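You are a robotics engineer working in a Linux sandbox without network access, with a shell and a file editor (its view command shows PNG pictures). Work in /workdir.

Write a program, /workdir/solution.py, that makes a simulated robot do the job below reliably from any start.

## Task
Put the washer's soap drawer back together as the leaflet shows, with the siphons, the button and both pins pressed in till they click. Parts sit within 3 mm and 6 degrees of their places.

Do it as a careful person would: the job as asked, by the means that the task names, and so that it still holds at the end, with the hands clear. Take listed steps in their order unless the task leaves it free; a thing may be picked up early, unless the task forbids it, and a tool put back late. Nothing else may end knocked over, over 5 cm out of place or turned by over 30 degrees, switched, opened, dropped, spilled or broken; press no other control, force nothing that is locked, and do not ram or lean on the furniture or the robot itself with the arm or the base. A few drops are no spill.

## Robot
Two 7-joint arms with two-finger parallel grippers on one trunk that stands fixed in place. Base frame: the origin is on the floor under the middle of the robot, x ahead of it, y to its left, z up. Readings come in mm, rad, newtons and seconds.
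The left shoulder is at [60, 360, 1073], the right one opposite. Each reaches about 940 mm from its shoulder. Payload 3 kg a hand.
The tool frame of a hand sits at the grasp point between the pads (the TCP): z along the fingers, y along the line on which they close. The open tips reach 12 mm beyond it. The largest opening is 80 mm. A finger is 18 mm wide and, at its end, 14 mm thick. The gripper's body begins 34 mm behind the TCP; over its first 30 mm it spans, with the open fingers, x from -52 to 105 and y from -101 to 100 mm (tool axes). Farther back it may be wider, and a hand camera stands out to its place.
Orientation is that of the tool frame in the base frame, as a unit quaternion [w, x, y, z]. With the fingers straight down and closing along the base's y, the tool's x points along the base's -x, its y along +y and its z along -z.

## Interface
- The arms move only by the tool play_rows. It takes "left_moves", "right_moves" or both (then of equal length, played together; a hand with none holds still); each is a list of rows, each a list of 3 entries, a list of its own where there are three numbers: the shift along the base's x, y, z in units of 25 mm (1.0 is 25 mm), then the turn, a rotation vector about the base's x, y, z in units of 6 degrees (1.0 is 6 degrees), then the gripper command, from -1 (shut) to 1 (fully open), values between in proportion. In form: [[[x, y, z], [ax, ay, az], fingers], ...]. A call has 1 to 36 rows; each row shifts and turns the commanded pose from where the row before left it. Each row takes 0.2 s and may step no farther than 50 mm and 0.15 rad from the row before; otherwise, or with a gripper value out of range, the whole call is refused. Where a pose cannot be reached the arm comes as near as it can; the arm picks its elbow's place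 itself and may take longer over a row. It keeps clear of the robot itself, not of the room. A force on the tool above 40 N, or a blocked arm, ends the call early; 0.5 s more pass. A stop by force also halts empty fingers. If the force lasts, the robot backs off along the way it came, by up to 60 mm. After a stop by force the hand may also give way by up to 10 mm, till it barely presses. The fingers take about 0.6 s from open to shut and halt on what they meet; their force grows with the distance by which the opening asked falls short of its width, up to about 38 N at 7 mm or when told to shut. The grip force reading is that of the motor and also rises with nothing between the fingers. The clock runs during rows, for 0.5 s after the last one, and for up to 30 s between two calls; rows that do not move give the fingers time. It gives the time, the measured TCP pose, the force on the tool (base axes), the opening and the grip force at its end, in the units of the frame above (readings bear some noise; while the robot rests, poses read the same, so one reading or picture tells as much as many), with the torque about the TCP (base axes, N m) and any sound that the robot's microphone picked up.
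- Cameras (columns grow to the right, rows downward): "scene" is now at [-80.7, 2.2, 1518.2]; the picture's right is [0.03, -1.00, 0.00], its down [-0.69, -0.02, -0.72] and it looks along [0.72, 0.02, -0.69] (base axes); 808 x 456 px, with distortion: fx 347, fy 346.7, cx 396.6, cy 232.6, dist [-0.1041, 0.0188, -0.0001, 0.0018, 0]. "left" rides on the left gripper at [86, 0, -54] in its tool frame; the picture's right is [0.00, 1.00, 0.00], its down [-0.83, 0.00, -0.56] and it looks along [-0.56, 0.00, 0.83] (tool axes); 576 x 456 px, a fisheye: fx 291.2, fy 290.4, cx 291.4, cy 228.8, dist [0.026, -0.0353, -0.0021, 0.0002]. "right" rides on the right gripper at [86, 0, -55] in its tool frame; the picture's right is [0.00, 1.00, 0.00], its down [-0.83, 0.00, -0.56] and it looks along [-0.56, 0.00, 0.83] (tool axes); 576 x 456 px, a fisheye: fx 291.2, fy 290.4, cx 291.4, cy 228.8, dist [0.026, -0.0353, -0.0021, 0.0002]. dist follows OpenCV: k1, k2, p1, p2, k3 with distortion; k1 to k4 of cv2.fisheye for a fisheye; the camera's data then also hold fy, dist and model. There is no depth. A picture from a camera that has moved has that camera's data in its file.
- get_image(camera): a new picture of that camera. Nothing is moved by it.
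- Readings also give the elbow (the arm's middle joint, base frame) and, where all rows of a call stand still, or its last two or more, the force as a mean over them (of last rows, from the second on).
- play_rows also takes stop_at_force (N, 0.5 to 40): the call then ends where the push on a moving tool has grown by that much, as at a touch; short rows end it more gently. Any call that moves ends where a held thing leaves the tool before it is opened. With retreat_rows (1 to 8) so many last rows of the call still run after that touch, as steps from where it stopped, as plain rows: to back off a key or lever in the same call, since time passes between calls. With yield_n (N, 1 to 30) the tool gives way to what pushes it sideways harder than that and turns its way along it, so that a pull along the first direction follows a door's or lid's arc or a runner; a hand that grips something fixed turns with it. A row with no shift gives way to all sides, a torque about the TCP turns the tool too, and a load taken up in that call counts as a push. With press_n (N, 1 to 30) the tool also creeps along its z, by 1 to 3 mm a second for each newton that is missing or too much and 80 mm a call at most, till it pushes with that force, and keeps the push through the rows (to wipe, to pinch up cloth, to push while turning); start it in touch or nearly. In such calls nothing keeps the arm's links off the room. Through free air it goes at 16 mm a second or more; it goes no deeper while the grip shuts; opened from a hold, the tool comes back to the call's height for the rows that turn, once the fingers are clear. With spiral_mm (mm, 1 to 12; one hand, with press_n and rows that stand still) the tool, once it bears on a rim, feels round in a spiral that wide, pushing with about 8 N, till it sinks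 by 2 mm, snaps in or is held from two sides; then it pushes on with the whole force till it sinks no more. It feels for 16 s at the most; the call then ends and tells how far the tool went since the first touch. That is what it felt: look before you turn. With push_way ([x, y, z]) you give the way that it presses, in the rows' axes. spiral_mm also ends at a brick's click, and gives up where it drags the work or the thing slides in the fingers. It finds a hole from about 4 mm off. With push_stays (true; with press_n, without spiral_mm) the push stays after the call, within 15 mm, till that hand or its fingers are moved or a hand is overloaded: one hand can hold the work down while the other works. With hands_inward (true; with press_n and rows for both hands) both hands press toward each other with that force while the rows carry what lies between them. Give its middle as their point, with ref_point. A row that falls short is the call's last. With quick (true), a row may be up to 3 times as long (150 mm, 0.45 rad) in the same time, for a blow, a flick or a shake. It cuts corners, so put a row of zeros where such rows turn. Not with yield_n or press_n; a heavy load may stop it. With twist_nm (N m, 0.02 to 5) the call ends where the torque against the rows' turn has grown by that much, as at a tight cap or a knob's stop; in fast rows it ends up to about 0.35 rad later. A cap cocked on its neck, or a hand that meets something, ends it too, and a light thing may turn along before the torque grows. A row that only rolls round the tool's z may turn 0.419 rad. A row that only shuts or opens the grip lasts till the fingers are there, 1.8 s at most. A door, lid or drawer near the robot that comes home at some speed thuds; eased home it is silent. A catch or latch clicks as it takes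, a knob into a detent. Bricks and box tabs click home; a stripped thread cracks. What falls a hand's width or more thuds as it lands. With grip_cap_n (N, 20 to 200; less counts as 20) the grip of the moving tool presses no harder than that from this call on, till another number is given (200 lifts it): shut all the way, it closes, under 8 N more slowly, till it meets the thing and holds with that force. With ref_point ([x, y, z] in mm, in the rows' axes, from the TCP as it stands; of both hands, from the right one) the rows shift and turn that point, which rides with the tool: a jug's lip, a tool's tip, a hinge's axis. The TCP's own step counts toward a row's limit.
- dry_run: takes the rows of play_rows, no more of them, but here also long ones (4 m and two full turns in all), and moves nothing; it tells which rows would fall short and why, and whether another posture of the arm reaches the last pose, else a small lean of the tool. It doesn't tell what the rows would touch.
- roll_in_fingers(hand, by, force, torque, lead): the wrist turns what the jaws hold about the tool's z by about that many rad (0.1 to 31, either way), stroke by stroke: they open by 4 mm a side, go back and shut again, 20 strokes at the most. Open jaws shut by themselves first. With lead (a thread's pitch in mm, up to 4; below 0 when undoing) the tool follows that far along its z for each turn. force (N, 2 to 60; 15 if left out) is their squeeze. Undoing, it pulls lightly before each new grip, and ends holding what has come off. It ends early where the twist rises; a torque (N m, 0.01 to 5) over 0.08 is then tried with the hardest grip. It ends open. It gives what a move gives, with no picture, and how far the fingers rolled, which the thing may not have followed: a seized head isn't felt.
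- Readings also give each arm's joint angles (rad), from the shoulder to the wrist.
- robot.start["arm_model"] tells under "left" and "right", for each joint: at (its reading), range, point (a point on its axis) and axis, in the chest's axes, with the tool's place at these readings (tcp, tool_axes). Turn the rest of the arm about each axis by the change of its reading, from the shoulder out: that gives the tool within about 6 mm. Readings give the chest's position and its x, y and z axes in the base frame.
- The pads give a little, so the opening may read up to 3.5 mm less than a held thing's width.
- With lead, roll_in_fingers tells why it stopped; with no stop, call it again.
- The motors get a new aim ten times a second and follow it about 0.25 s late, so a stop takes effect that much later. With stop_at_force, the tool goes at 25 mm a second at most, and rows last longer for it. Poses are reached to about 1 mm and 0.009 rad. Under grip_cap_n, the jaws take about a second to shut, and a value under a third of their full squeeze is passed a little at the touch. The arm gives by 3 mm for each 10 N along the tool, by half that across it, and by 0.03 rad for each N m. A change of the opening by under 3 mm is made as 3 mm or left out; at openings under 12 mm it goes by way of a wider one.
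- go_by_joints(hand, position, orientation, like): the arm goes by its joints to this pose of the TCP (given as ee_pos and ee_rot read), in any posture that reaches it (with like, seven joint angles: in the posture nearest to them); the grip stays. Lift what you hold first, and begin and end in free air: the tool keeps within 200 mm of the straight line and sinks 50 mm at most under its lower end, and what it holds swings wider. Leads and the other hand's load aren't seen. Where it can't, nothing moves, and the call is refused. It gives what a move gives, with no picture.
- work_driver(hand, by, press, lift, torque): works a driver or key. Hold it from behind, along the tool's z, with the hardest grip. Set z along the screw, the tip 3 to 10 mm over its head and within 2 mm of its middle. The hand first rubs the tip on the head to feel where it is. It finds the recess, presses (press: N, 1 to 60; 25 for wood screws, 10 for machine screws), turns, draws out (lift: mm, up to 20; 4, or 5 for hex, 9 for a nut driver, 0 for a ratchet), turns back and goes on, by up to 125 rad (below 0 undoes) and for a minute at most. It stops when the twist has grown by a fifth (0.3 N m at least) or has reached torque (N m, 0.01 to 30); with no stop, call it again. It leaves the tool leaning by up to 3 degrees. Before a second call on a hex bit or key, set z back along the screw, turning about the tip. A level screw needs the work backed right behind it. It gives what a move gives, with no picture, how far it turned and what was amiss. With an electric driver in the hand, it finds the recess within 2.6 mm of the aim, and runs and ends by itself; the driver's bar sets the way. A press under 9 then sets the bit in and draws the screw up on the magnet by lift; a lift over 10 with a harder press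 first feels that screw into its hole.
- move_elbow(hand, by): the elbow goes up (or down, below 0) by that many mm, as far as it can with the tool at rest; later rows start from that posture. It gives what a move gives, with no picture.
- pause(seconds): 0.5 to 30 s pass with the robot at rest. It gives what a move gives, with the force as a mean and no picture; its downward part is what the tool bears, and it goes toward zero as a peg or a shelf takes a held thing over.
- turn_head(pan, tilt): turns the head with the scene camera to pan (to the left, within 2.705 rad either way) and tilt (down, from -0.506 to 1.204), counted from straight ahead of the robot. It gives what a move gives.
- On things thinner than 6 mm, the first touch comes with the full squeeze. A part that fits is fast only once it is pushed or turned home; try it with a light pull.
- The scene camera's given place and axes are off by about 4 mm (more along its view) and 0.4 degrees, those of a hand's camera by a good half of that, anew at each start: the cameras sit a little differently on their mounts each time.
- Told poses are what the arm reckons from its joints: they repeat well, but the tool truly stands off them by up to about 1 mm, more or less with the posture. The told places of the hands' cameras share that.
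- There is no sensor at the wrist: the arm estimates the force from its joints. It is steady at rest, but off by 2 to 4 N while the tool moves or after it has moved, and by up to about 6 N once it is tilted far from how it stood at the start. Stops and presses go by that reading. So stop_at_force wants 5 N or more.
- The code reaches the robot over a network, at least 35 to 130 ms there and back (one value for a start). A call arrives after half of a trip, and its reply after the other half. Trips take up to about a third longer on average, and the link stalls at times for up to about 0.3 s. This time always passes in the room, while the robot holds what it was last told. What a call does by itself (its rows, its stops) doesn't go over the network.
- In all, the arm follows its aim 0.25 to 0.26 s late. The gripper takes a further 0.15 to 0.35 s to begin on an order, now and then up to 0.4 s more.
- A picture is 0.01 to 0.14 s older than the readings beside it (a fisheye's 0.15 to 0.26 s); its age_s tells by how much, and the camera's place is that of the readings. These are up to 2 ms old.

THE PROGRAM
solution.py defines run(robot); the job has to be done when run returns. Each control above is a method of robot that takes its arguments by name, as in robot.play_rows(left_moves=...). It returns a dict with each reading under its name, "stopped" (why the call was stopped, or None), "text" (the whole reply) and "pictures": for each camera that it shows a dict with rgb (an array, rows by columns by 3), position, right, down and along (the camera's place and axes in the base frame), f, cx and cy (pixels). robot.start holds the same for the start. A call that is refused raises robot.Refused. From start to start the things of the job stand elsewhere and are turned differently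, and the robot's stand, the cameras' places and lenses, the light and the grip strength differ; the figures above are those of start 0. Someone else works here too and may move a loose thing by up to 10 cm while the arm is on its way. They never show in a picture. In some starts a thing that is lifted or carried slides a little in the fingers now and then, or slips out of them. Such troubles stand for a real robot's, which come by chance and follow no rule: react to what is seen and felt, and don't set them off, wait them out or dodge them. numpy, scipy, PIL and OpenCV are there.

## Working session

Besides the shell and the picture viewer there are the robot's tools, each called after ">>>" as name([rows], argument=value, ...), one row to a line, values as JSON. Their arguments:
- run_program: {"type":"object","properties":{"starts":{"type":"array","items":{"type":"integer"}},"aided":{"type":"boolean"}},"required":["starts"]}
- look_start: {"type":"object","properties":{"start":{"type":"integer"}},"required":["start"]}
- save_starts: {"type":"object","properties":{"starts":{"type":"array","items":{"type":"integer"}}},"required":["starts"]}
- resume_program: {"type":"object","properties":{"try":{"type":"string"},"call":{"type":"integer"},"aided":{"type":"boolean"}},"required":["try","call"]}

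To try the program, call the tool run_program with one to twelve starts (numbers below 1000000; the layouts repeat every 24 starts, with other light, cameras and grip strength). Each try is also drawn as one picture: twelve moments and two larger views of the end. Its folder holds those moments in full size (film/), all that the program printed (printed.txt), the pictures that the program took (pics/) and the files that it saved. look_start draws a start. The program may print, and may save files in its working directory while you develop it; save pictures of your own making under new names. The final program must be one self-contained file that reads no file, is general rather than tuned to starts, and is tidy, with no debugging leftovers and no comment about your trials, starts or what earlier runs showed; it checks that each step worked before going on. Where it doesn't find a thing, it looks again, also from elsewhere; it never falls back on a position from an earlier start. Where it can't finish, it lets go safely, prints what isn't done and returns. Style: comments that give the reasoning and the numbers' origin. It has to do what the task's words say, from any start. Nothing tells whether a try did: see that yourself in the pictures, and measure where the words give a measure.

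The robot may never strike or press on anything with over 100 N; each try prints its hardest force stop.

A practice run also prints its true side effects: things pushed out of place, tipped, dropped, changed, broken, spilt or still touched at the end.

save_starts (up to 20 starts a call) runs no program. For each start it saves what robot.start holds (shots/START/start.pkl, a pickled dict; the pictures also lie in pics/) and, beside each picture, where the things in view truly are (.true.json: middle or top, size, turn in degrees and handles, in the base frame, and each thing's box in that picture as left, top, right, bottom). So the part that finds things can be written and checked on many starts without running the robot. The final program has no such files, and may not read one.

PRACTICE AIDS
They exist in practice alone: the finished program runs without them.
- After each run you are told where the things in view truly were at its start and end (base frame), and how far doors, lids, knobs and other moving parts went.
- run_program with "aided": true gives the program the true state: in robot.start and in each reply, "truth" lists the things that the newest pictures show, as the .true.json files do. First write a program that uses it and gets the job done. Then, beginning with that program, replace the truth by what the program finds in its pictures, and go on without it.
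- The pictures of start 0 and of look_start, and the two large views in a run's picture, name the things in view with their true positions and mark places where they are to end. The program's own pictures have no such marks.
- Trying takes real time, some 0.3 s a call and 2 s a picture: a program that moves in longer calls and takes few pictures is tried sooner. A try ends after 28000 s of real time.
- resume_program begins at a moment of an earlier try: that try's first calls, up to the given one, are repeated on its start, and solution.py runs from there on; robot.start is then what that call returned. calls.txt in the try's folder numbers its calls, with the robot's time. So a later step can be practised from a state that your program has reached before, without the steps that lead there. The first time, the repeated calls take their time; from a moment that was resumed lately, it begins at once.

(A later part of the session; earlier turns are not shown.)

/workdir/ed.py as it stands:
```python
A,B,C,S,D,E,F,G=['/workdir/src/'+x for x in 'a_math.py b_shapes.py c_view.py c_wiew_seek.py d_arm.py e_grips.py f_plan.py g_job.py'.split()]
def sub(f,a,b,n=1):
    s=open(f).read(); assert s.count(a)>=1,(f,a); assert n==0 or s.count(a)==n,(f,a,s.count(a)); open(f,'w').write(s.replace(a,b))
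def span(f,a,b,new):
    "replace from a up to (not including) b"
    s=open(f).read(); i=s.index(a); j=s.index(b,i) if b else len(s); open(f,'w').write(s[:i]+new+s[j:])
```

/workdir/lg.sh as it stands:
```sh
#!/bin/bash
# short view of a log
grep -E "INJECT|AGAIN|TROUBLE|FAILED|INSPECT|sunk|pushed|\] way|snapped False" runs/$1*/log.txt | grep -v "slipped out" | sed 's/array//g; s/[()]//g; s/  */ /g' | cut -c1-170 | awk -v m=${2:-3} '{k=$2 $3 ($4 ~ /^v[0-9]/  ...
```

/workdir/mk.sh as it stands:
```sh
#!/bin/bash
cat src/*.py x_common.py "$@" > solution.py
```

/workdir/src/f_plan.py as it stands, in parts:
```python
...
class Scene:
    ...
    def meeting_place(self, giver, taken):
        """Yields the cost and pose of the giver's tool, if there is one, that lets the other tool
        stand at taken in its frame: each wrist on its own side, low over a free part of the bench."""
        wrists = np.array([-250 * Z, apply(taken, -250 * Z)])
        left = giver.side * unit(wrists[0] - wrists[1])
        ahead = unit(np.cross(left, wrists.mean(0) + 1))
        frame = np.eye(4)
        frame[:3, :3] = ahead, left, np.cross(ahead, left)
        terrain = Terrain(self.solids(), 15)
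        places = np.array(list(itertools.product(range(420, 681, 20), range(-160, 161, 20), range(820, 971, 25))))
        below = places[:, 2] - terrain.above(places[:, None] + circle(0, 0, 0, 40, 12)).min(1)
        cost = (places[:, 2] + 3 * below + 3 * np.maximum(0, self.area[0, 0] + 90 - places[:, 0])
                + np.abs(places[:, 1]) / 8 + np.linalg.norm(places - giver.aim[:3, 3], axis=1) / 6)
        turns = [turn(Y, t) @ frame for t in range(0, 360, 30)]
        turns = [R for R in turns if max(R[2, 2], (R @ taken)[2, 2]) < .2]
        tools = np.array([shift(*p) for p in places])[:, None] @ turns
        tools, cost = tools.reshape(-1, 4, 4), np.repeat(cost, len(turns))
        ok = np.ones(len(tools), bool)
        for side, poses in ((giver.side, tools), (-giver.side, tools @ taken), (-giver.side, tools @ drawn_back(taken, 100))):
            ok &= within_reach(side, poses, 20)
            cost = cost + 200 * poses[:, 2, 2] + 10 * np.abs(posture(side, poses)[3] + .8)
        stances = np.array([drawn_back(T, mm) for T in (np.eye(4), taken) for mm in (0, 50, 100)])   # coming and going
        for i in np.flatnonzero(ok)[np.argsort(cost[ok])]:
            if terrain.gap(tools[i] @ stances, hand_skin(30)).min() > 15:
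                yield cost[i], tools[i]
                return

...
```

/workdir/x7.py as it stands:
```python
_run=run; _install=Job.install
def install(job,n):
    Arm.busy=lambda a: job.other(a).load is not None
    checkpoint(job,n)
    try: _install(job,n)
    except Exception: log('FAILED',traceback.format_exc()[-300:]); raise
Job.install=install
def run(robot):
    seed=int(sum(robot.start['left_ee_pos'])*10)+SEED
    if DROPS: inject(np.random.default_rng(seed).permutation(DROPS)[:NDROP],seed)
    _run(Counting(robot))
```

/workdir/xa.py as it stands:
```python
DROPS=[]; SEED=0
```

View /workdir/tmp/a.png

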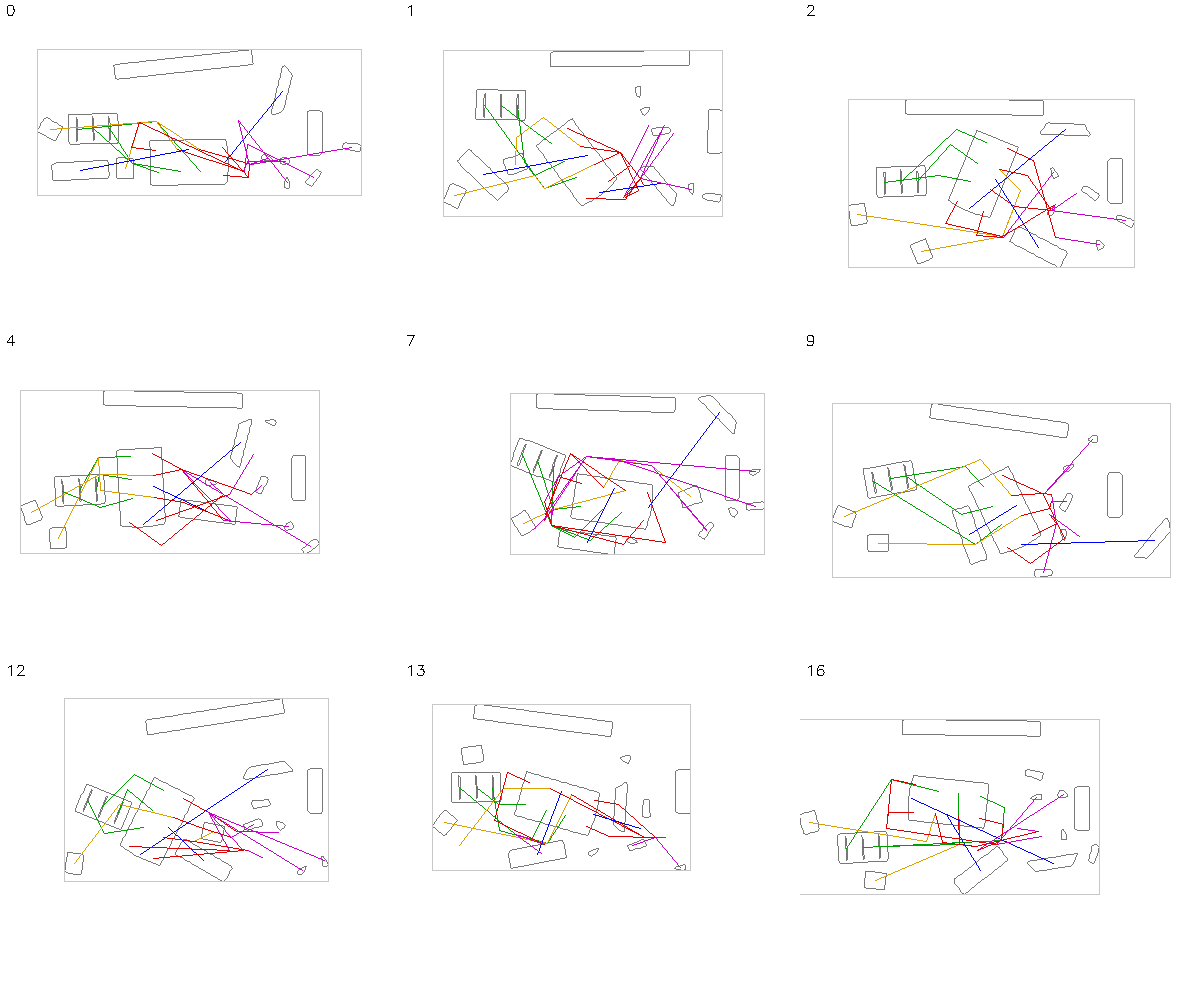

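```bash
cd /workdir; python - <<'EOF'
from ed import *
sub(F,"range(-160, 161, 20)","range(-240, 241, 30)")
EOF
./mk.sh xa.py x7.py; export OMP_NUM_THREADS=1 OPENBLAS_NUM_THREADS=1; (python t51.py 0 1 2 3 4 5 6 7 8 9 10 11 > tmp/o1 2>&1 & sleep 5; python t51.py 12 13 14 15 16 17 18 19 20 21 22 23 > tmp/o2 2>&1; wait); cat tmp/o1 tmp/o2
```

```text
rows direct, over; detour, over [2600.  698. 3103.  407.]
rows direct, over; detour, over [2660.  919. 3263.  432.]
```

>>> run_program(starts=[90,91,92,93,94,95,96,97,98,99,103,105])

```text
start 90: the program ran to its end; ended at 791 s after 407 calls; force stops 0; side effects: none; picture: runs/033_start90/film.png
truly, at the start (base frame, mm): soap drawer body middle [730.0, -14.0, 772.0], turned -105.0 degrees; strainer middle [781.0, 293.0, 778.0], turned -114.0 degrees; gel gate middle [760.0, 248.0, 779.0], turned -114.0 degrees; prewash divider middle [802.0, 339.0, 778.0], turned -114.0 degrees; softener cup middle [508.0, 127.0, 762.0], turned -174.0 degrees; bleach cup middle [588.0, 268.0, 762.0], turned -120.0 degrees; cup cover middle [505.0, -132.0, 749.0], turned 157.0 degrees; drawer front middle [842.0, -308.0, 775.0], turned 94.0 degrees; softener siphon middle [509.0, -267.0, 751.0], turned -117.0 degrees; bleach siphon middle [654.0, -497.0, 751.0], turned 26.0 degrees; release button middle [652.0, -216.0, 751.0], turned -5.0 degrees; locking pin middle [727.0, -355.0, 748.0], turned -87.0 degrees; locking pin middle [673.0, -282.0, 748.0], turned -118.0 degrees; pin holder middle [680.0, -400.0, 752.0], turned -90.0 degrees; draining block middle [781.0, 293.0, 751.0], turned -114.0 degrees
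truly, at the end (base frame, mm): soap drawer body middle [698.0, 24.0, 772.0], turned -120.0 degrees; strainer middle [722.0, 121.0, 776.0], turned 60.0 degrees; gel gate middle [689.0, 62.0, 777.0], turned 60.0 degrees; prewash divider middle [659.0, 11.0, 777.0], turned 60.0 degrees; softener cup middle [749.0, 36.0, 766.0], turned -120.0 degrees; bleach cup middle [715.0, -24.0, 766.0], turned -120.0 degrees; cup cover middle [733.0, 5.0, 804.0], turned -120.0 degrees; drawer front middle [640.0, -77.0, 775.0], turned -120.0 degrees; softener siphon middle [749.0, 36.0, 781.0], turned -121.0 degrees; bleach siphon middle [715.0, -24.0, 781.0], turned -111.0 degrees; release button middle [784.0, 93.0, 794.0], turned 151.0 degrees; locking pin middle [611.0, -43.0, 796.0], turned 160.0 degrees; locking pin middle [683.0, -85.0, 796.0], turned 160.0 degrees; pin holder middle [680.0, -400.0, 752.0], turned -90.0 degrees
All parts were fitted.

start 91: the program ran to its end; ended at 891 s after 464 calls; force stops 0; side effects: none; picture: runs/033_start91/film.png
truly, at the start (base frame, mm): soap drawer body middle [788.0, 115.0, 772.0], turned 106.0 degrees; strainer middle [724.0, 346.0, 778.0], turned -90.0 degrees; gel gate middle [724.0, 296.0, 779.0], turned -90.0 degrees; prewash divider middle [724.0, 396.0, 778.0], turned -90.0 degrees; softener cup middle [882.0, 344.0, 762.0], turned -37.0 degrees; bleach cup middle [591.0, 386.0, 762.0], turned -129.0 degrees; cup cover middle [610.0, 65.0, 749.0], turned -90.0 degrees; drawer front middle [637.0, -162.0, 775.0], turned 118.0 degrees; softener siphon middle [803.0, -120.0, 751.0], turned -156.0 degrees; bleach siphon middle [563.0, -263.0, 751.0], turned 24.0 degrees; release button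 middle [639.0, -382.0, 751.0], turned -109.0 degrees; locking pin middle [501.0, -141.0, 748.0], turned -169.0 degrees; locking pin middle [827.0, -189.0, 748.0], turned -36.0 degrees; draining block middle [724.0, 346.0, 751.0], turned -90.0 degrees; pin holder middle [730.0, -300.0, 752.0], turned -90.0 degrees
truly, at the end (base frame, mm): soap drawer body middle [688.0, 121.0, 772.0], turned 152.0 degrees; strainer middle [785.0, 101.0, 776.0], turned 152.0 degrees; gel gate middle [726.0, 132.0, 777.0], turned 152.0 degrees; prewash divider middle [673.0, 160.0, 777.0], turned 152.0 degrees; softener cup middle [702.0, 70.0, 766.0], turned -28.0 degrees; bleach cup middle [641.0, 103.0, 766.0], turned 152.0 degrees; cup cover middle [672.0, 86.0, 804.0], turned 152.0 degrees; drawer front middle [585.0, 176.0, 775.0], turned 152.0 degrees; softener siphon middle [702.0, 70.0, 781.0], turned 155.0 degrees; bleach siphon middle [641.0, 103.0, 781.0], turned 142.0 degrees; release button middle [760.0, 38.0, 794.0], turned -121.0 degrees; locking pin middle [579.0, 131.0, 796.0], turned -131.0 degrees; locking pin middle [619.0, 205.0, 796.0], turned -108.0 degrees
All parts were fitted.

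start 92: the program ran to its end; ended at 787 s after 409 calls; force stops 0; side effects: none; picture: runs/033_start92/film.png
truly, at the start (base frame, mm): soap drawer body middle [675.0, 107.0, 772.0], turned 81.0 degrees; strainer middle [667.0, 338.0, 778.0], turned -96.0 degrees; gel gate middle [662.0, 288.0, 779.0], turned -96.0 degrees; prewash divider middle [673.0, 387.0, 778.0], turned -96.0 degrees; softener cup middle [882.0, 318.0, 762.0], turned -54.0 degrees; bleach cup middle [629.0, 498.0, 762.0], turned 130.0 degrees; cup cover middle [491.0, 315.0, 749.0], turned 69.0 degrees; drawer front middle [592.0, -145.0, 775.0], turned -45.0 degrees; softener siphon middle [669.0, -377.0, 751.0], turned 41.0 degrees; bleach siphon middle [541.0, 17.0, 751.0], turned -72.0 degrees; release button middle [779.0, -119.0, 751.0], turned 72.0 degrees; locking pin middle [841.0, -338.0, 748.0], turned 3.0 degrees; locking pin middle [553.0, -326.0, 748.0], turned -179.0 degrees; draining block middle [667.0, 338.0, 751.0], turned -96.0 degrees; pin holder middle [680.0, -300.0, 752.0], turned -90.0 degrees
truly, at the end (base frame, mm): soap drawer body middle [674.0, 108.0, 772.0], turned 81.0 degrees; strainer middle [685.0, 9.0, 776.0], turned 80.0 degrees; gel gate middle [696.0, 76.0, 777.0], turned 81.0 degrees; prewash divider middle [706.0, 134.0, 777.0], turned 81.0 degrees; softener cup middle [629.0, 79.0, 766.0], turned 81.0 degrees; bleach cup middle [641.0, 147.0, 766.0], turned -100.0 degrees; cup cover middle [635.0, 113.0, 804.0], turned 81.0 degrees; drawer front middle [693.0, 224.0, 775.0], turned 81.0 degrees; softener siphon middle [629.0, 79.0, 781.0], turned -91.0 degrees; bleach siphon middle [641.0, 147.0, 781.0],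 turned -110.0 degrees; release button middle [619.0, 13.0, 793.0], turned 166.0 degrees; locking pin middle [649.0, 215.0, 796.0], turned 160.0 degrees; locking pin middle [732.0, 201.0, 796.0], turned 161.0 degrees; draining block middle [667.0, 338.0, 751.0], turned -96.0 degrees
All parts were fitted.

start 93: the program ran to its end; ended at 804 s after 415 calls; force stops 0; side effects: none; picture: runs/033_start93/film.png
truly, at the start (base frame, mm): soap drawer body middle [619.0, -55.0, 772.0], turned -70.0 degrees; strainer middle [671.0, 201.0, 778.0], turned -86.0 degrees; gel gate middle [675.0, 151.0, 779.0], turned -86.0 degrees; prewash divider middle [668.0, 251.0, 778.0], turned -86.0 degrees; softener cup middle [483.0, 158.0, 762.0], turned -154.0 degrees; bleach cup middle [491.0, 326.0, 762.0], turned 144.0 degrees; cup cover middle [463.0, -44.0, 749.0], turned -90.0 degrees; drawer front middle [782.0, -90.0, 775.0], turned 172.0 degrees; softener siphon middle [692.0, -472.0, 751.0], turned 41.0 degrees; bleach siphon middle [548.0, -267.0, 751.0], turned -94.0 degrees; release button middle [776.0, -454.0, 751.0], turned 0.0 degrees; locking pin middle [496.0, -366.0, 748.0], turned -114.0 degrees; locking pin middle [718.0, -225.0, 748.0], turned -122.0 degrees; draining block middle [671.0, 201.0, 751.0], turned -86.0 degrees; pin holder middle [680.0, -400.0, 752.0], turned -90.0 degrees; leaflet middle [971.0, 98.0, 873.0], turned -81.0 degrees
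truly, at the end (base frame, mm): soap drawer body middle [617.0, -43.0, 772.0], turned -101.0 degrees; strainer middle [607.0, 56.0, 776.0], turned -101.0 degrees; gel gate middle [595.0, -10.0, 777.0], turned -101.0 degrees; prewash divider middle [583.0, -69.0, 777.0], turned -101.0 degrees; softener cup middle [661.0, -15.0, 766.0], turned 79.0 degrees; bleach cup middle [648.0, -82.0, 766.0], turned -101.0 degrees; cup cover middle [655.0, -49.0, 804.0], turned -101.0 degrees; drawer front middle [594.0, -158.0, 775.0], turned -101.0 degrees; softener siphon middle [661.0, -15.0, 781.0], turned -113.0 degrees; bleach siphon middle [648.0, -82.0, 781.0], turned -103.0 degrees; release button middle [674.0, 51.0, 794.0], turned 156.0 degrees; locking pin middle [557.0, -135.0, 796.0], turned 160.0 degrees; locking pin middle [639.0, -151.0, 796.0], turned -175.0 degrees; pin holder middle [680.0, -400.0, 752.0], turned -90.0 degrees
All parts were fitted.

start 94: the program ran to its end; ended at 846 s after 429 calls; force stops 0; side effects: none; picture: runs/033_start94/film.png
truly, at the start (base frame, mm): soap drawer body middle [616.0, 128.0, 772.0], turned -86.0 degrees; strainer middle [631.0, 369.0, 778.0], turned -79.0 degrees; gel gate middle [641.0, 320.0, 779.0], turned -79.0 degrees; prewash divider middle [621.0, 418.0, 778.0], turned -79.0 degrees; softener cup middle [461.0, 504.0, 762.0], turned 49.0 degrees; bleach cup middle [804.0, 431.0, 762.0], turned -147.0 degrees; cup cover middle [446.0, 241.0, 749.0], turned -125.0 degrees; drawer front middle [440.0, 59.0, 775.0], turned -51.0 degrees; softener siphon middle [434.0, -43.0, 751.0], turned 169.0 degrees; bleach siphon middle [509.0, -319.0, 751.0], turned -38.0 degrees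; release button middle [527.0, -63.0, 751.0], turned 174.0 degrees; locking pin middle [738.0, 5.0, 748.0], turned -73.0 degrees; locking pin middle [740.0, -296.0, 748.0], turned 148.0 degrees; pin holder middle [630.0, -250.0, 752.0], turned -90.0 degrees; draining block middle [631.0, 369.0, 751.0], turned -79.0 degrees
truly, at the end (base frame, mm): soap drawer body middle [537.0, 136.0, 772.0], turned -162.0 degrees; strainer middle [620.0, 191.0, 776.0], turned 17.0 degrees; gel gate middle [556.0, 170.0, 777.0], turned -163.0 degrees; prewash divider middle [499.0, 153.0, 777.0], turned 18.0 degrees; softener cup middle [583.0, 109.0, 766.0], turned 18.0 degrees; bleach cup middle [518.0, 88.0, 766.0], turned -163.0 degrees; cup cover middle [550.0, 99.0, 804.0], turned 17.0 degrees; drawer front middle [425.0, 101.0, 775.0], turned -163.0 degrees; softener siphon middle [583.0, 109.0, 781.0], turned -171.0 degrees; bleach siphon middle [518.0, 88.0, 781.0], turned -165.0 degrees; release button middle [647.0, 129.0, 794.0], turned -61.0 degrees; locking pin middle [428.0, 145.0, 796.0], turned 116.0 degrees; locking pin middle [453.0, 65.0, 796.0], turned 102.0 degrees; draining block middle [631.0, 369.0, 751.0], turned -79.0 degrees
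All parts were fitted.

start 95: the program ran to its end; ended at 776 s after 411 calls; force stops 0; side effects: none; picture: runs/033_start95/film.png
truly, at the start (base frame, mm): soap drawer body middle [706.0, -24.0, 772.0], turned -83.0 degrees; strainer middle [663.0, 295.0, 778.0], turned -67.0 degrees; gel gate middle [683.0, 249.0, 779.0], turned -67.0 degrees; prewash divider middle [644.0, 341.0, 778.0], turned -67.0 degrees; softener cup middle [849.0, 228.0, 762.0], turned -20.0 degrees; bleach cup middle [544.0, 36.0, 762.0], turned 14.0 degrees; cup cover middle [508.0, -107.0, 749.0], turned 82.0 degrees; drawer front middle [625.0, -295.0, 775.0], turned 124.0 degrees; softener siphon middle [773.0, -197.0, 751.0], turned 64.0 degrees; bleach siphon middle [407.0, -131.0, 750.0], turned -152.0 degrees; release button middle [859.0, -409.0, 751.0], turned 106.0 degrees; locking pin middle [815.0, -421.0, 748.0], turned -14.0 degrees; locking pin middle [489.0, -248.0, 748.0], turned -149.0 degrees; draining block middle [663.0, 295.0, 751.0], turned -67.0 degrees; pin holder middle [680.0, -400.0, 752.0], turned -90.0 degrees
truly, at the end (base frame, mm): soap drawer body middle [706.0, -24.0, 772.0], turned -83.0 degrees; strainer middle [666.0, 67.0, 776.0], turned -83.0 degrees; gel gate middle [674.0, 1.0, 777.0], turned -83.0 degrees; prewash divider middle [682.0, -59.0, 777.0], turned -83.0 degrees; softener cup middle [740.0, 17.0, 766.0], turned 97.0 degrees; bleach cup middle [748.0, -52.0, 766.0], turned -82.0 degrees; cup cover middle [744.0, -18.0, 804.0], turned -83.0 degrees; drawer front middle [720.0, -140.0, 775.0], turned -83.0 degrees; softener siphon middle [740.0, 17.0, 781.0], turned -65.0 degrees; bleach siphon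 middle [748.0, -52.0, 781.0], turned 97.0 degrees; release button middle [731.0, 83.0, 794.0], turned -157.0 degrees; locking pin middle [677.0, -130.0, 796.0], turned 173.0 degrees; locking pin middle [760.0, -119.0, 796.0], turned -163.0 degrees; pin holder middle [680.0, -400.0, 752.0], turned -90.0 degrees
All parts were fitted.

start 96: the program ran to its end; ended at 737 s after 394 calls; force stops 0; side effects: none; picture: runs/033_start96/film.png
truly, at the start (base frame, mm): soap drawer body middle [764.0, 7.0, 772.0], turned -104.0 degrees; strainer middle [787.0, 323.0, 778.0], turned -89.0 degrees; gel gate middle [788.0, 273.0, 779.0], turned -89.0 degrees; prewash divider middle [786.0, 373.0, 778.0], turned -89.0 degrees; softener cup middle [787.0, 454.0, 762.0], turned 60.0 degrees; bleach cup middle [669.0, 226.0, 762.0], turned -1.0 degrees; cup cover middle [620.0, -65.0, 749.0], turned -87.0 degrees; drawer front middle [907.0, -243.0, 775.0], turned 77.0 degrees; softener siphon middle [641.0, -345.0, 751.0], turned -39.0 degrees; bleach siphon middle [737.0, -461.0, 751.0], turned 81.0 degrees; release button middle [692.0, -260.0, 751.0], turned 82.0 degrees; locking pin middle [701.0, -205.0, 748.0], turned 153.0 degrees; locking pin middle [625.0, -263.0, 748.0], turned 101.0 degrees; pin holder middle [780.0, -350.0, 752.0], turned -90.0 degrees; draining block middle [787.0, 323.0, 751.0], turned -89.0 degrees
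truly, at the end (base frame, mm): soap drawer body middle [689.0, 31.0, 772.0], turned -89.0 degrees; strainer middle [658.0, 126.0, 776.0], turned 92.0 degrees; gel gate middle [660.0, 59.0, 777.0], turned 91.0 degrees; prewash divider middle [662.0, -1.0, 777.0], turned 92.0 degrees; softener cup middle [726.0, 69.0, 766.0], turned 91.0 degrees; bleach cup middle [728.0, -1.0, 766.0], turned -89.0 degrees; cup cover middle [728.0, 34.0, 804.0], turned 92.0 degrees; drawer front middle [691.0, -85.0, 775.0], turned -89.0 degrees; softener siphon middle [726.0, 69.0, 781.0], turned -87.0 degrees; bleach siphon middle [728.0, -1.0, 781.0], turned -90.0 degrees; release button middle [725.0, 135.0, 794.0], turned -179.0 degrees; locking pin middle [649.0, -71.0, 796.0], turned 173.0 degrees; locking pin middle [733.0, -69.0, 796.0], turned -166.0 degrees
All parts were fitted.

start 97: the program ran to its end; ended at 832 s after 448 calls; force stops 0; side effects: none; picture: runs/033_start97/film.png
truly, at the start (base frame, mm): soap drawer body middle [759.0, 48.0, 772.0], turned -68.0 degrees; strainer middle [858.0, 300.0, 778.0], turned -91.0 degrees; gel gate middle [858.0, 250.0, 779.0], turned -91.0 degrees; prewash divider middle [859.0, 350.0, 778.0], turned -91.0 degrees; softener cup middle [681.0, 255.0, 762.0], turned 111.0 degrees; bleach cup middle [586.0, 439.0, 762.0], turned -25.0 degrees; cup cover middle [572.0, 81.0, 749.0], turned 106.0 degrees; drawer front middle [616.0, -176.0, 775.0], turned 130.0 degrees; softener siphon middle [580.0, -339.0, 751.0], turned 80.0 degrees; bleach siphon middle [781.0, -185.0, 751.0], turned -82.0 degrees; release button middle [844.0, -140.0, 751.0], turned 119.0 degrees; locking pin middle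 [899.0, -118.0, 748.0], turned -68.0 degrees; locking pin middle [605.0, -274.0, 748.0], turned 89.0 degrees; pin holder middle [780.0, -350.0, 752.0], turned -90.0 degrees
truly, at the end (base frame, mm): soap drawer body middle [664.0, 50.0, 772.0], turned -83.0 degrees; strainer middle [625.0, 142.0, 776.0], turned 97.0 degrees; gel gate middle [632.0, 75.0, 777.0], turned 97.0 degrees; prewash divider middle [641.0, 15.0, 777.0], turned 97.0 degrees; softener cup middle [698.0, 91.0, 766.0], turned -83.0 degrees; bleach cup middle [707.0, 22.0, 766.0], turned 97.0 degrees; cup cover middle [703.0, 56.0, 804.0], turned -83.0 degrees; drawer front middle [679.0, -67.0, 775.0], turned -83.0 degrees; softener siphon middle [698.0, 91.0, 781.0], turned -67.0 degrees; bleach siphon middle [707.0, 22.0, 781.0], turned -84.0 degrees; release button middle [690.0, 157.0, 794.0], turned 175.0 degrees; locking pin middle [635.0, -56.0, 796.0], turned -153.0 degrees; locking pin middle [718.0, -46.0, 796.0], turned 177.0 degrees
All parts were fitted.

start 98: the program ran to its end; ended at 919 s after 485 calls; force stops 0; side effects: none; picture: runs/033_start98/film.png
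truly, at the start (base frame, mm): soap drawer body middle [721.0, 29.0, 772.0], turned 83.0 degrees; strainer middle [628.0, 300.0, 778.0], turned -88.0 degrees; gel gate middle [629.0, 250.0, 779.0], turned -88.0 degrees; prewash divider middle [626.0, 349.0, 778.0], turned -88.0 degrees; softener cup middle [530.0, 431.0, 762.0], turned -171.0 degrees; bleach cup middle [418.0, 239.0, 762.0], turned -157.0 degrees; cup cover middle [431.0, -117.0, 749.0], turned 62.0 degrees; drawer front middle [779.0, -198.0, 775.0], turned 178.0 degrees; softener siphon middle [510.0, -379.0, 751.0], turned 65.0 degrees; bleach siphon middle [595.0, -274.0, 751.0], turned 55.0 degrees; release button middle [438.0, -300.0, 751.0], turned -146.0 degrees; locking pin middle [655.0, -163.0, 748.0], turned -75.0 degrees; locking pin middle [541.0, -157.0, 748.0], turned -132.0 degrees; pin holder middle [630.0, -350.0, 752.0], turned -90.0 degrees; draining block middle [628.0, 300.0, 751.0], turned -88.0 degrees; leaflet middle [926.0, 76.0, 873.0], turned -91.0 degrees
truly, at the end (base frame, mm): soap drawer body middle [642.0, 55.0, 772.0], turned 157.0 degrees; strainer middle [741.0, 43.0, 776.0], turned 157.0 degrees; gel gate middle [679.0, 69.0, 777.0], turned -23.0 degrees; prewash divider middle [624.0, 93.0, 777.0], turned 157.0 degrees; softener cup middle [660.0, 6.0, 766.0], turned -23.0 degrees; bleach cup middle [596.0, 32.0, 766.0], turned 157.0 degrees; cup cover middle [628.0, 18.0, 804.0], turned 157.0 degrees; drawer front middle [534.0, 101.0, 775.0], turned 157.0 degrees; softener siphon middle [660.0, 6.0, 781.0], turned 146.0 degrees; bleach siphon middle [596.0, 32.0, 781.0], turned 147.0 degrees; release button middle [721.0, -21.0, 794.0], turned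 -113.0 degrees; locking pin middle [566.0, 133.0, 796.0], turned -124.0 degrees; locking pin middle [532.0, 56.0, 796.0], turned 149.0 degrees; pin holder middle [630.0, -350.0, 752.0], turned -90.0 degrees; draining block middle [628.0, 300.0, 751.0], turned -88.0 degrees
All parts were fitted.

start 99: the program ran to its end; ended at 764 s after 411 calls; force stops 0; side effects: none; picture: runs/033_start99/film.png
truly, at the start (base frame, mm): soap drawer body middle [660.0, 189.0, 772.0], turned 82.0 degrees; strainer middle [638.0, 425.0, 778.0], turned -91.0 degrees; gel gate middle [638.0, 375.0, 779.0], turned -91.0 degrees; prewash divider middle [639.0, 475.0, 778.0], turned -91.0 degrees; softener cup middle [548.0, 591.0, 762.0], turned 140.0 degrees; bleach cup middle [502.0, 344.0, 762.0], turned 4.0 degrees; cup cover middle [498.0, 196.0, 749.0], turned -78.0 degrees; drawer front middle [789.0, -24.0, 775.0], turned 178.0 degrees; softener siphon middle [506.0, -6.0, 751.0], turned 84.0 degrees; bleach siphon middle [621.0, 10.0, 751.0], turned -72.0 degrees; release button middle [685.0, -315.0, 751.0], turned -25.0 degrees; locking pin middle [736.0, -175.0, 748.0], turned -104.0 degrees; locking pin middle [683.0, -44.0, 748.0], turned -95.0 degrees; pin holder middle [680.0, -250.0, 752.0], turned -90.0 degrees; draining block middle [638.0, 425.0, 751.0], turned -91.0 degrees
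truly, at the end (base frame, mm): soap drawer body middle [695.0, 236.0, 772.0], turned -173.0 degrees; strainer middle [787.0, 274.0, 776.0], turned -173.0 degrees; gel gate middle [720.0, 266.0, 777.0], turned -173.0 degrees; prewash divider middle [660.0, 259.0, 777.0], turned -173.0 degrees; softener cup middle [735.0, 201.0, 766.0], turned -173.0 degrees; bleach cup middle [666.0, 193.0, 766.0], turned -173.0 degrees; cup cover middle [702.0, 197.0, 804.0], turned 7.0 degrees; drawer front middle [578.0, 222.0, 775.0], turned -173.0 degrees; softener siphon middle [735.0, 201.0, 781.0], turned 174.0 degrees; bleach siphon middle [666.0, 193.0, 781.0], turned -174.0 degrees; release button middle [801.0, 209.0, 794.0], turned -94.0 degrees; locking pin middle [589.0, 265.0, 796.0], turned -72.0 degrees; locking pin middle [599.0, 182.0, 796.0], turned 85.0 degrees; draining block middle [638.0, 425.0, 751.0], turned -91.0 degrees
All parts were fitted.

start 103: the program ran to its end; ended at 863 s after 446 calls; force stops 0; side effects: none; picture: runs/033_start103/film.png
truly, at the start (base frame, mm): soap drawer body middle [805.0, -85.0, 772.0], turned 82.0 degrees; strainer middle [782.0, 188.0, 778.0], turned -111.0 degrees; gel gate middle [764.0, 141.0, 779.0], turned -111.0 degrees; prewash divider middle [800.0, 235.0, 778.0], turned -111.0 degrees; softener cup middle [632.0, -55.0, 762.0], turned -131.0 degrees; bleach cup middle [594.0, 231.0, 762.0], turned 31.0 degrees; cup cover middle [536.0, 39.0, 749.0], turned -98.0 degrees; drawer front middle [923.0, -356.0, 775.0], turned 135.0 degrees; softener siphon middle [573.0, -323.0, 751.0], turned -39.0 degrees; bleach siphon middle [645.0, -470.0, 751.0], turned 96.0 degrees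; release button middle [629.0, -403.0, 751.0], turned -130.0 degrees; locking pin middle [540.0, -99.0, 748.0], turned 155.0 degrees; locking pin middle [749.0, -470.0, 748.0], turned -173.0 degrees; pin holder middle [730.0, -400.0, 752.0], turned -90.0 degrees; draining block middle [782.0, 188.0, 751.0], turned -111.0 degrees
truly, at the end (base frame, mm): soap drawer body middle [658.0, -36.0, 772.0], turned -98.0 degrees; strainer middle [645.0, 63.0, 776.0], turned 82.0 degrees; gel gate middle [636.0, -3.0, 777.0], turned 82.0 degrees; prewash divider middle [626.0, -62.0, 777.0], turned 82.0 degrees; softener cup middle [701.0, -5.0, 766.0], turned 82.0 degrees; bleach cup middle [692.0, -74.0, 766.0], turned -98.0 degrees; cup cover middle [697.0, -39.0, 804.0], turned 82.0 degrees; drawer front middle [641.0, -151.0, 775.0], turned -98.0 degrees; softener siphon middle [701.0, -5.0, 781.0], turned -96.0 degrees; bleach siphon middle [692.0, -74.0, 781.0], turned -97.0 degrees; release button middle [712.0, 60.0, 794.0], turned 173.0 degrees; locking pin middle [686.0, -142.0, 796.0], turned 158.0 degrees; locking pin middle [602.0, -130.0, 796.0], turned 162.0 degrees
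All parts were fitted.

start 105: the program ran to its end; ended at 942 s after 469 calls; force stops 0; side effects: none; picture: runs/033_start105/film.png
truly, at the start (base frame, mm): soap drawer body middle [703.0, -70.0, 772.0], turned 11.0 degrees; strainer middle [726.0, 332.0, 778.0], turned -80.0 degrees; gel gate middle [734.0, 283.0, 779.0], turned -80.0 degrees; prewash divider middle [717.0, 381.0, 778.0], turned -80.0 degrees; softener cup middle [613.0, 470.0, 762.0], turned 70.0 degrees; bleach cup middle [534.0, 369.0, 762.0], turned 91.0 degrees; cup cover middle [559.0, 93.0, 749.0], turned -161.0 degrees; drawer front middle [547.0, -460.0, 775.0], turned 50.0 degrees; softener siphon middle [445.0, -131.0, 751.0], turned -86.0 degrees; bleach siphon middle [656.0, -203.0, 751.0], turned -30.0 degrees; release button middle [846.0, -281.0, 751.0], turned -89.0 degrees; locking pin middle [760.0, -210.0, 748.0], turned -168.0 degrees; locking pin middle [559.0, -192.0, 748.0], turned 82.0 degrees; pin holder middle [680.0, -350.0, 752.0], turned -90.0 degrees; draining block middle [726.0, 332.0, 751.0], turned -80.0 degrees
truly, at the end (base frame, mm): soap drawer body middle [636.0, -55.0, 772.0], turned 11.0 degrees; strainer middle [546.0, -100.0, 776.0], turned 11.0 degrees; gel gate middle [612.0, -87.0, 777.0], turned -169.0 degrees; prewash divider middle [671.0, -75.0, 777.0], turned 11.0 degrees; softener cup middle [593.0, -23.0, 766.0], turned 11.0 degrees; bleach cup middle [661.0, -9.0, 766.0], turned -169.0 degrees; cup cover middle [627.0, -16.0, 804.0], turned -169.0 degrees; drawer front middle [751.0, -32.0, 775.0], turned 11.0 degrees; softener siphon middle [593.0, -23.0, 781.0], turned -157.0 degrees; bleach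 siphon middle [661.0, -9.0, 781.0], turned -160.0 degrees; release button middle [527.0, -35.0, 794.0], turned 101.0 degrees; locking pin middle [727.0, 6.0, 796.0], turned -98.0 degrees; locking pin middle [743.0, -77.0, 796.0], turned 101.0 degrees; pin holder middle [680.0, -350.0, 752.0], turned -90.0 degrees
All parts were fitted.
```

```bash
cd /workdir; rm -rf tmp/src_033; cp -r src tmp/src_033; for s in 90 91 92 93 94 95 96 97 98 99 103 105; do echo "--- $s"; ./lg.sh 033_start$s 2 | grep -v -E "INSPECT|seat w" | sed 's/ true \[\]//'; grep -E "slipped|limit at|heard: thud" runs/033_start$s/log.txt | cut -c1-110; done; grep -h INSPECT runs/033*/log.txt | grep -o -E "[a-z ]+:(NONE|0\.[0-5])[0-9/]*" | sort | cut -d: -f1 | uniq -c
```

```text
--- 90
--- 91
[127] AGAIN bleach cup v023 0.88 [590.8 381.3 762.6] tilt 0 in body [ 212.3 -182.5 22.6]
[238] TROUBLE the front was not where it had been
[246] AGAIN front v052 0.88 [ 663.1 -235.7 771.5] tilt 118 in body [-144.7 325.9 31.5]
[341] way front right pinch w53 o65 lean15 [-12. 0. 33.5] [1. 0. 0.2]
[119] TROUBLE the bleach cup slipped out of the fingers
--- 92
--- 93
--- 94
[240] TROUBLE the button was not where it had been
[249] AGAIN button v049 0.65 [427.8 -1.9 750.6] tilt 91 in body [ 121.9 -195.8 10.6]
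--- 95
--- 96
--- 97
--- 98
[118] TROUBLE the strainer does not go into its place
[398] AGAIN first pin v089 0.64 [ 499.1 -256.4 755.8] tilt 180 in body [ 13.8 342.5 15.8]
[398] way first pin left pinch w6 o18 lean0 [-0. -0. 5.5] [0. 0. 1.]
[388]    >> heard: thud | stopped in row 6 (right hand): the held thing left the tool; the commanded pose is n
[390] TROUBLE the first pin slipped out of the fingers
--- 99
--- 103
--- 105
[155] TROUBLE the front was not where it had been
[166] AGAIN front v033 0.65 [ 543. -466.8 776.3] tilt 0 in body [-163.8 -387.3 36.3]
[322] TROUBLE the front was not where it had been
[330] AGAIN front v067 0.71 [ 466.3 -412.9 776.2] tilt 0 in body [-229.4 -320.8 36.2]
[412] TROUBLE the second pin was not where it had been
[421] AGAIN second pin v091 0.70 [ 506.5 -239.1 749. ] tilt 92 in body [-156.8 -159.5 9. ]
      6  bleach cup
      1  bleach siphon
      9  softener cup
      1  softener siphon
```

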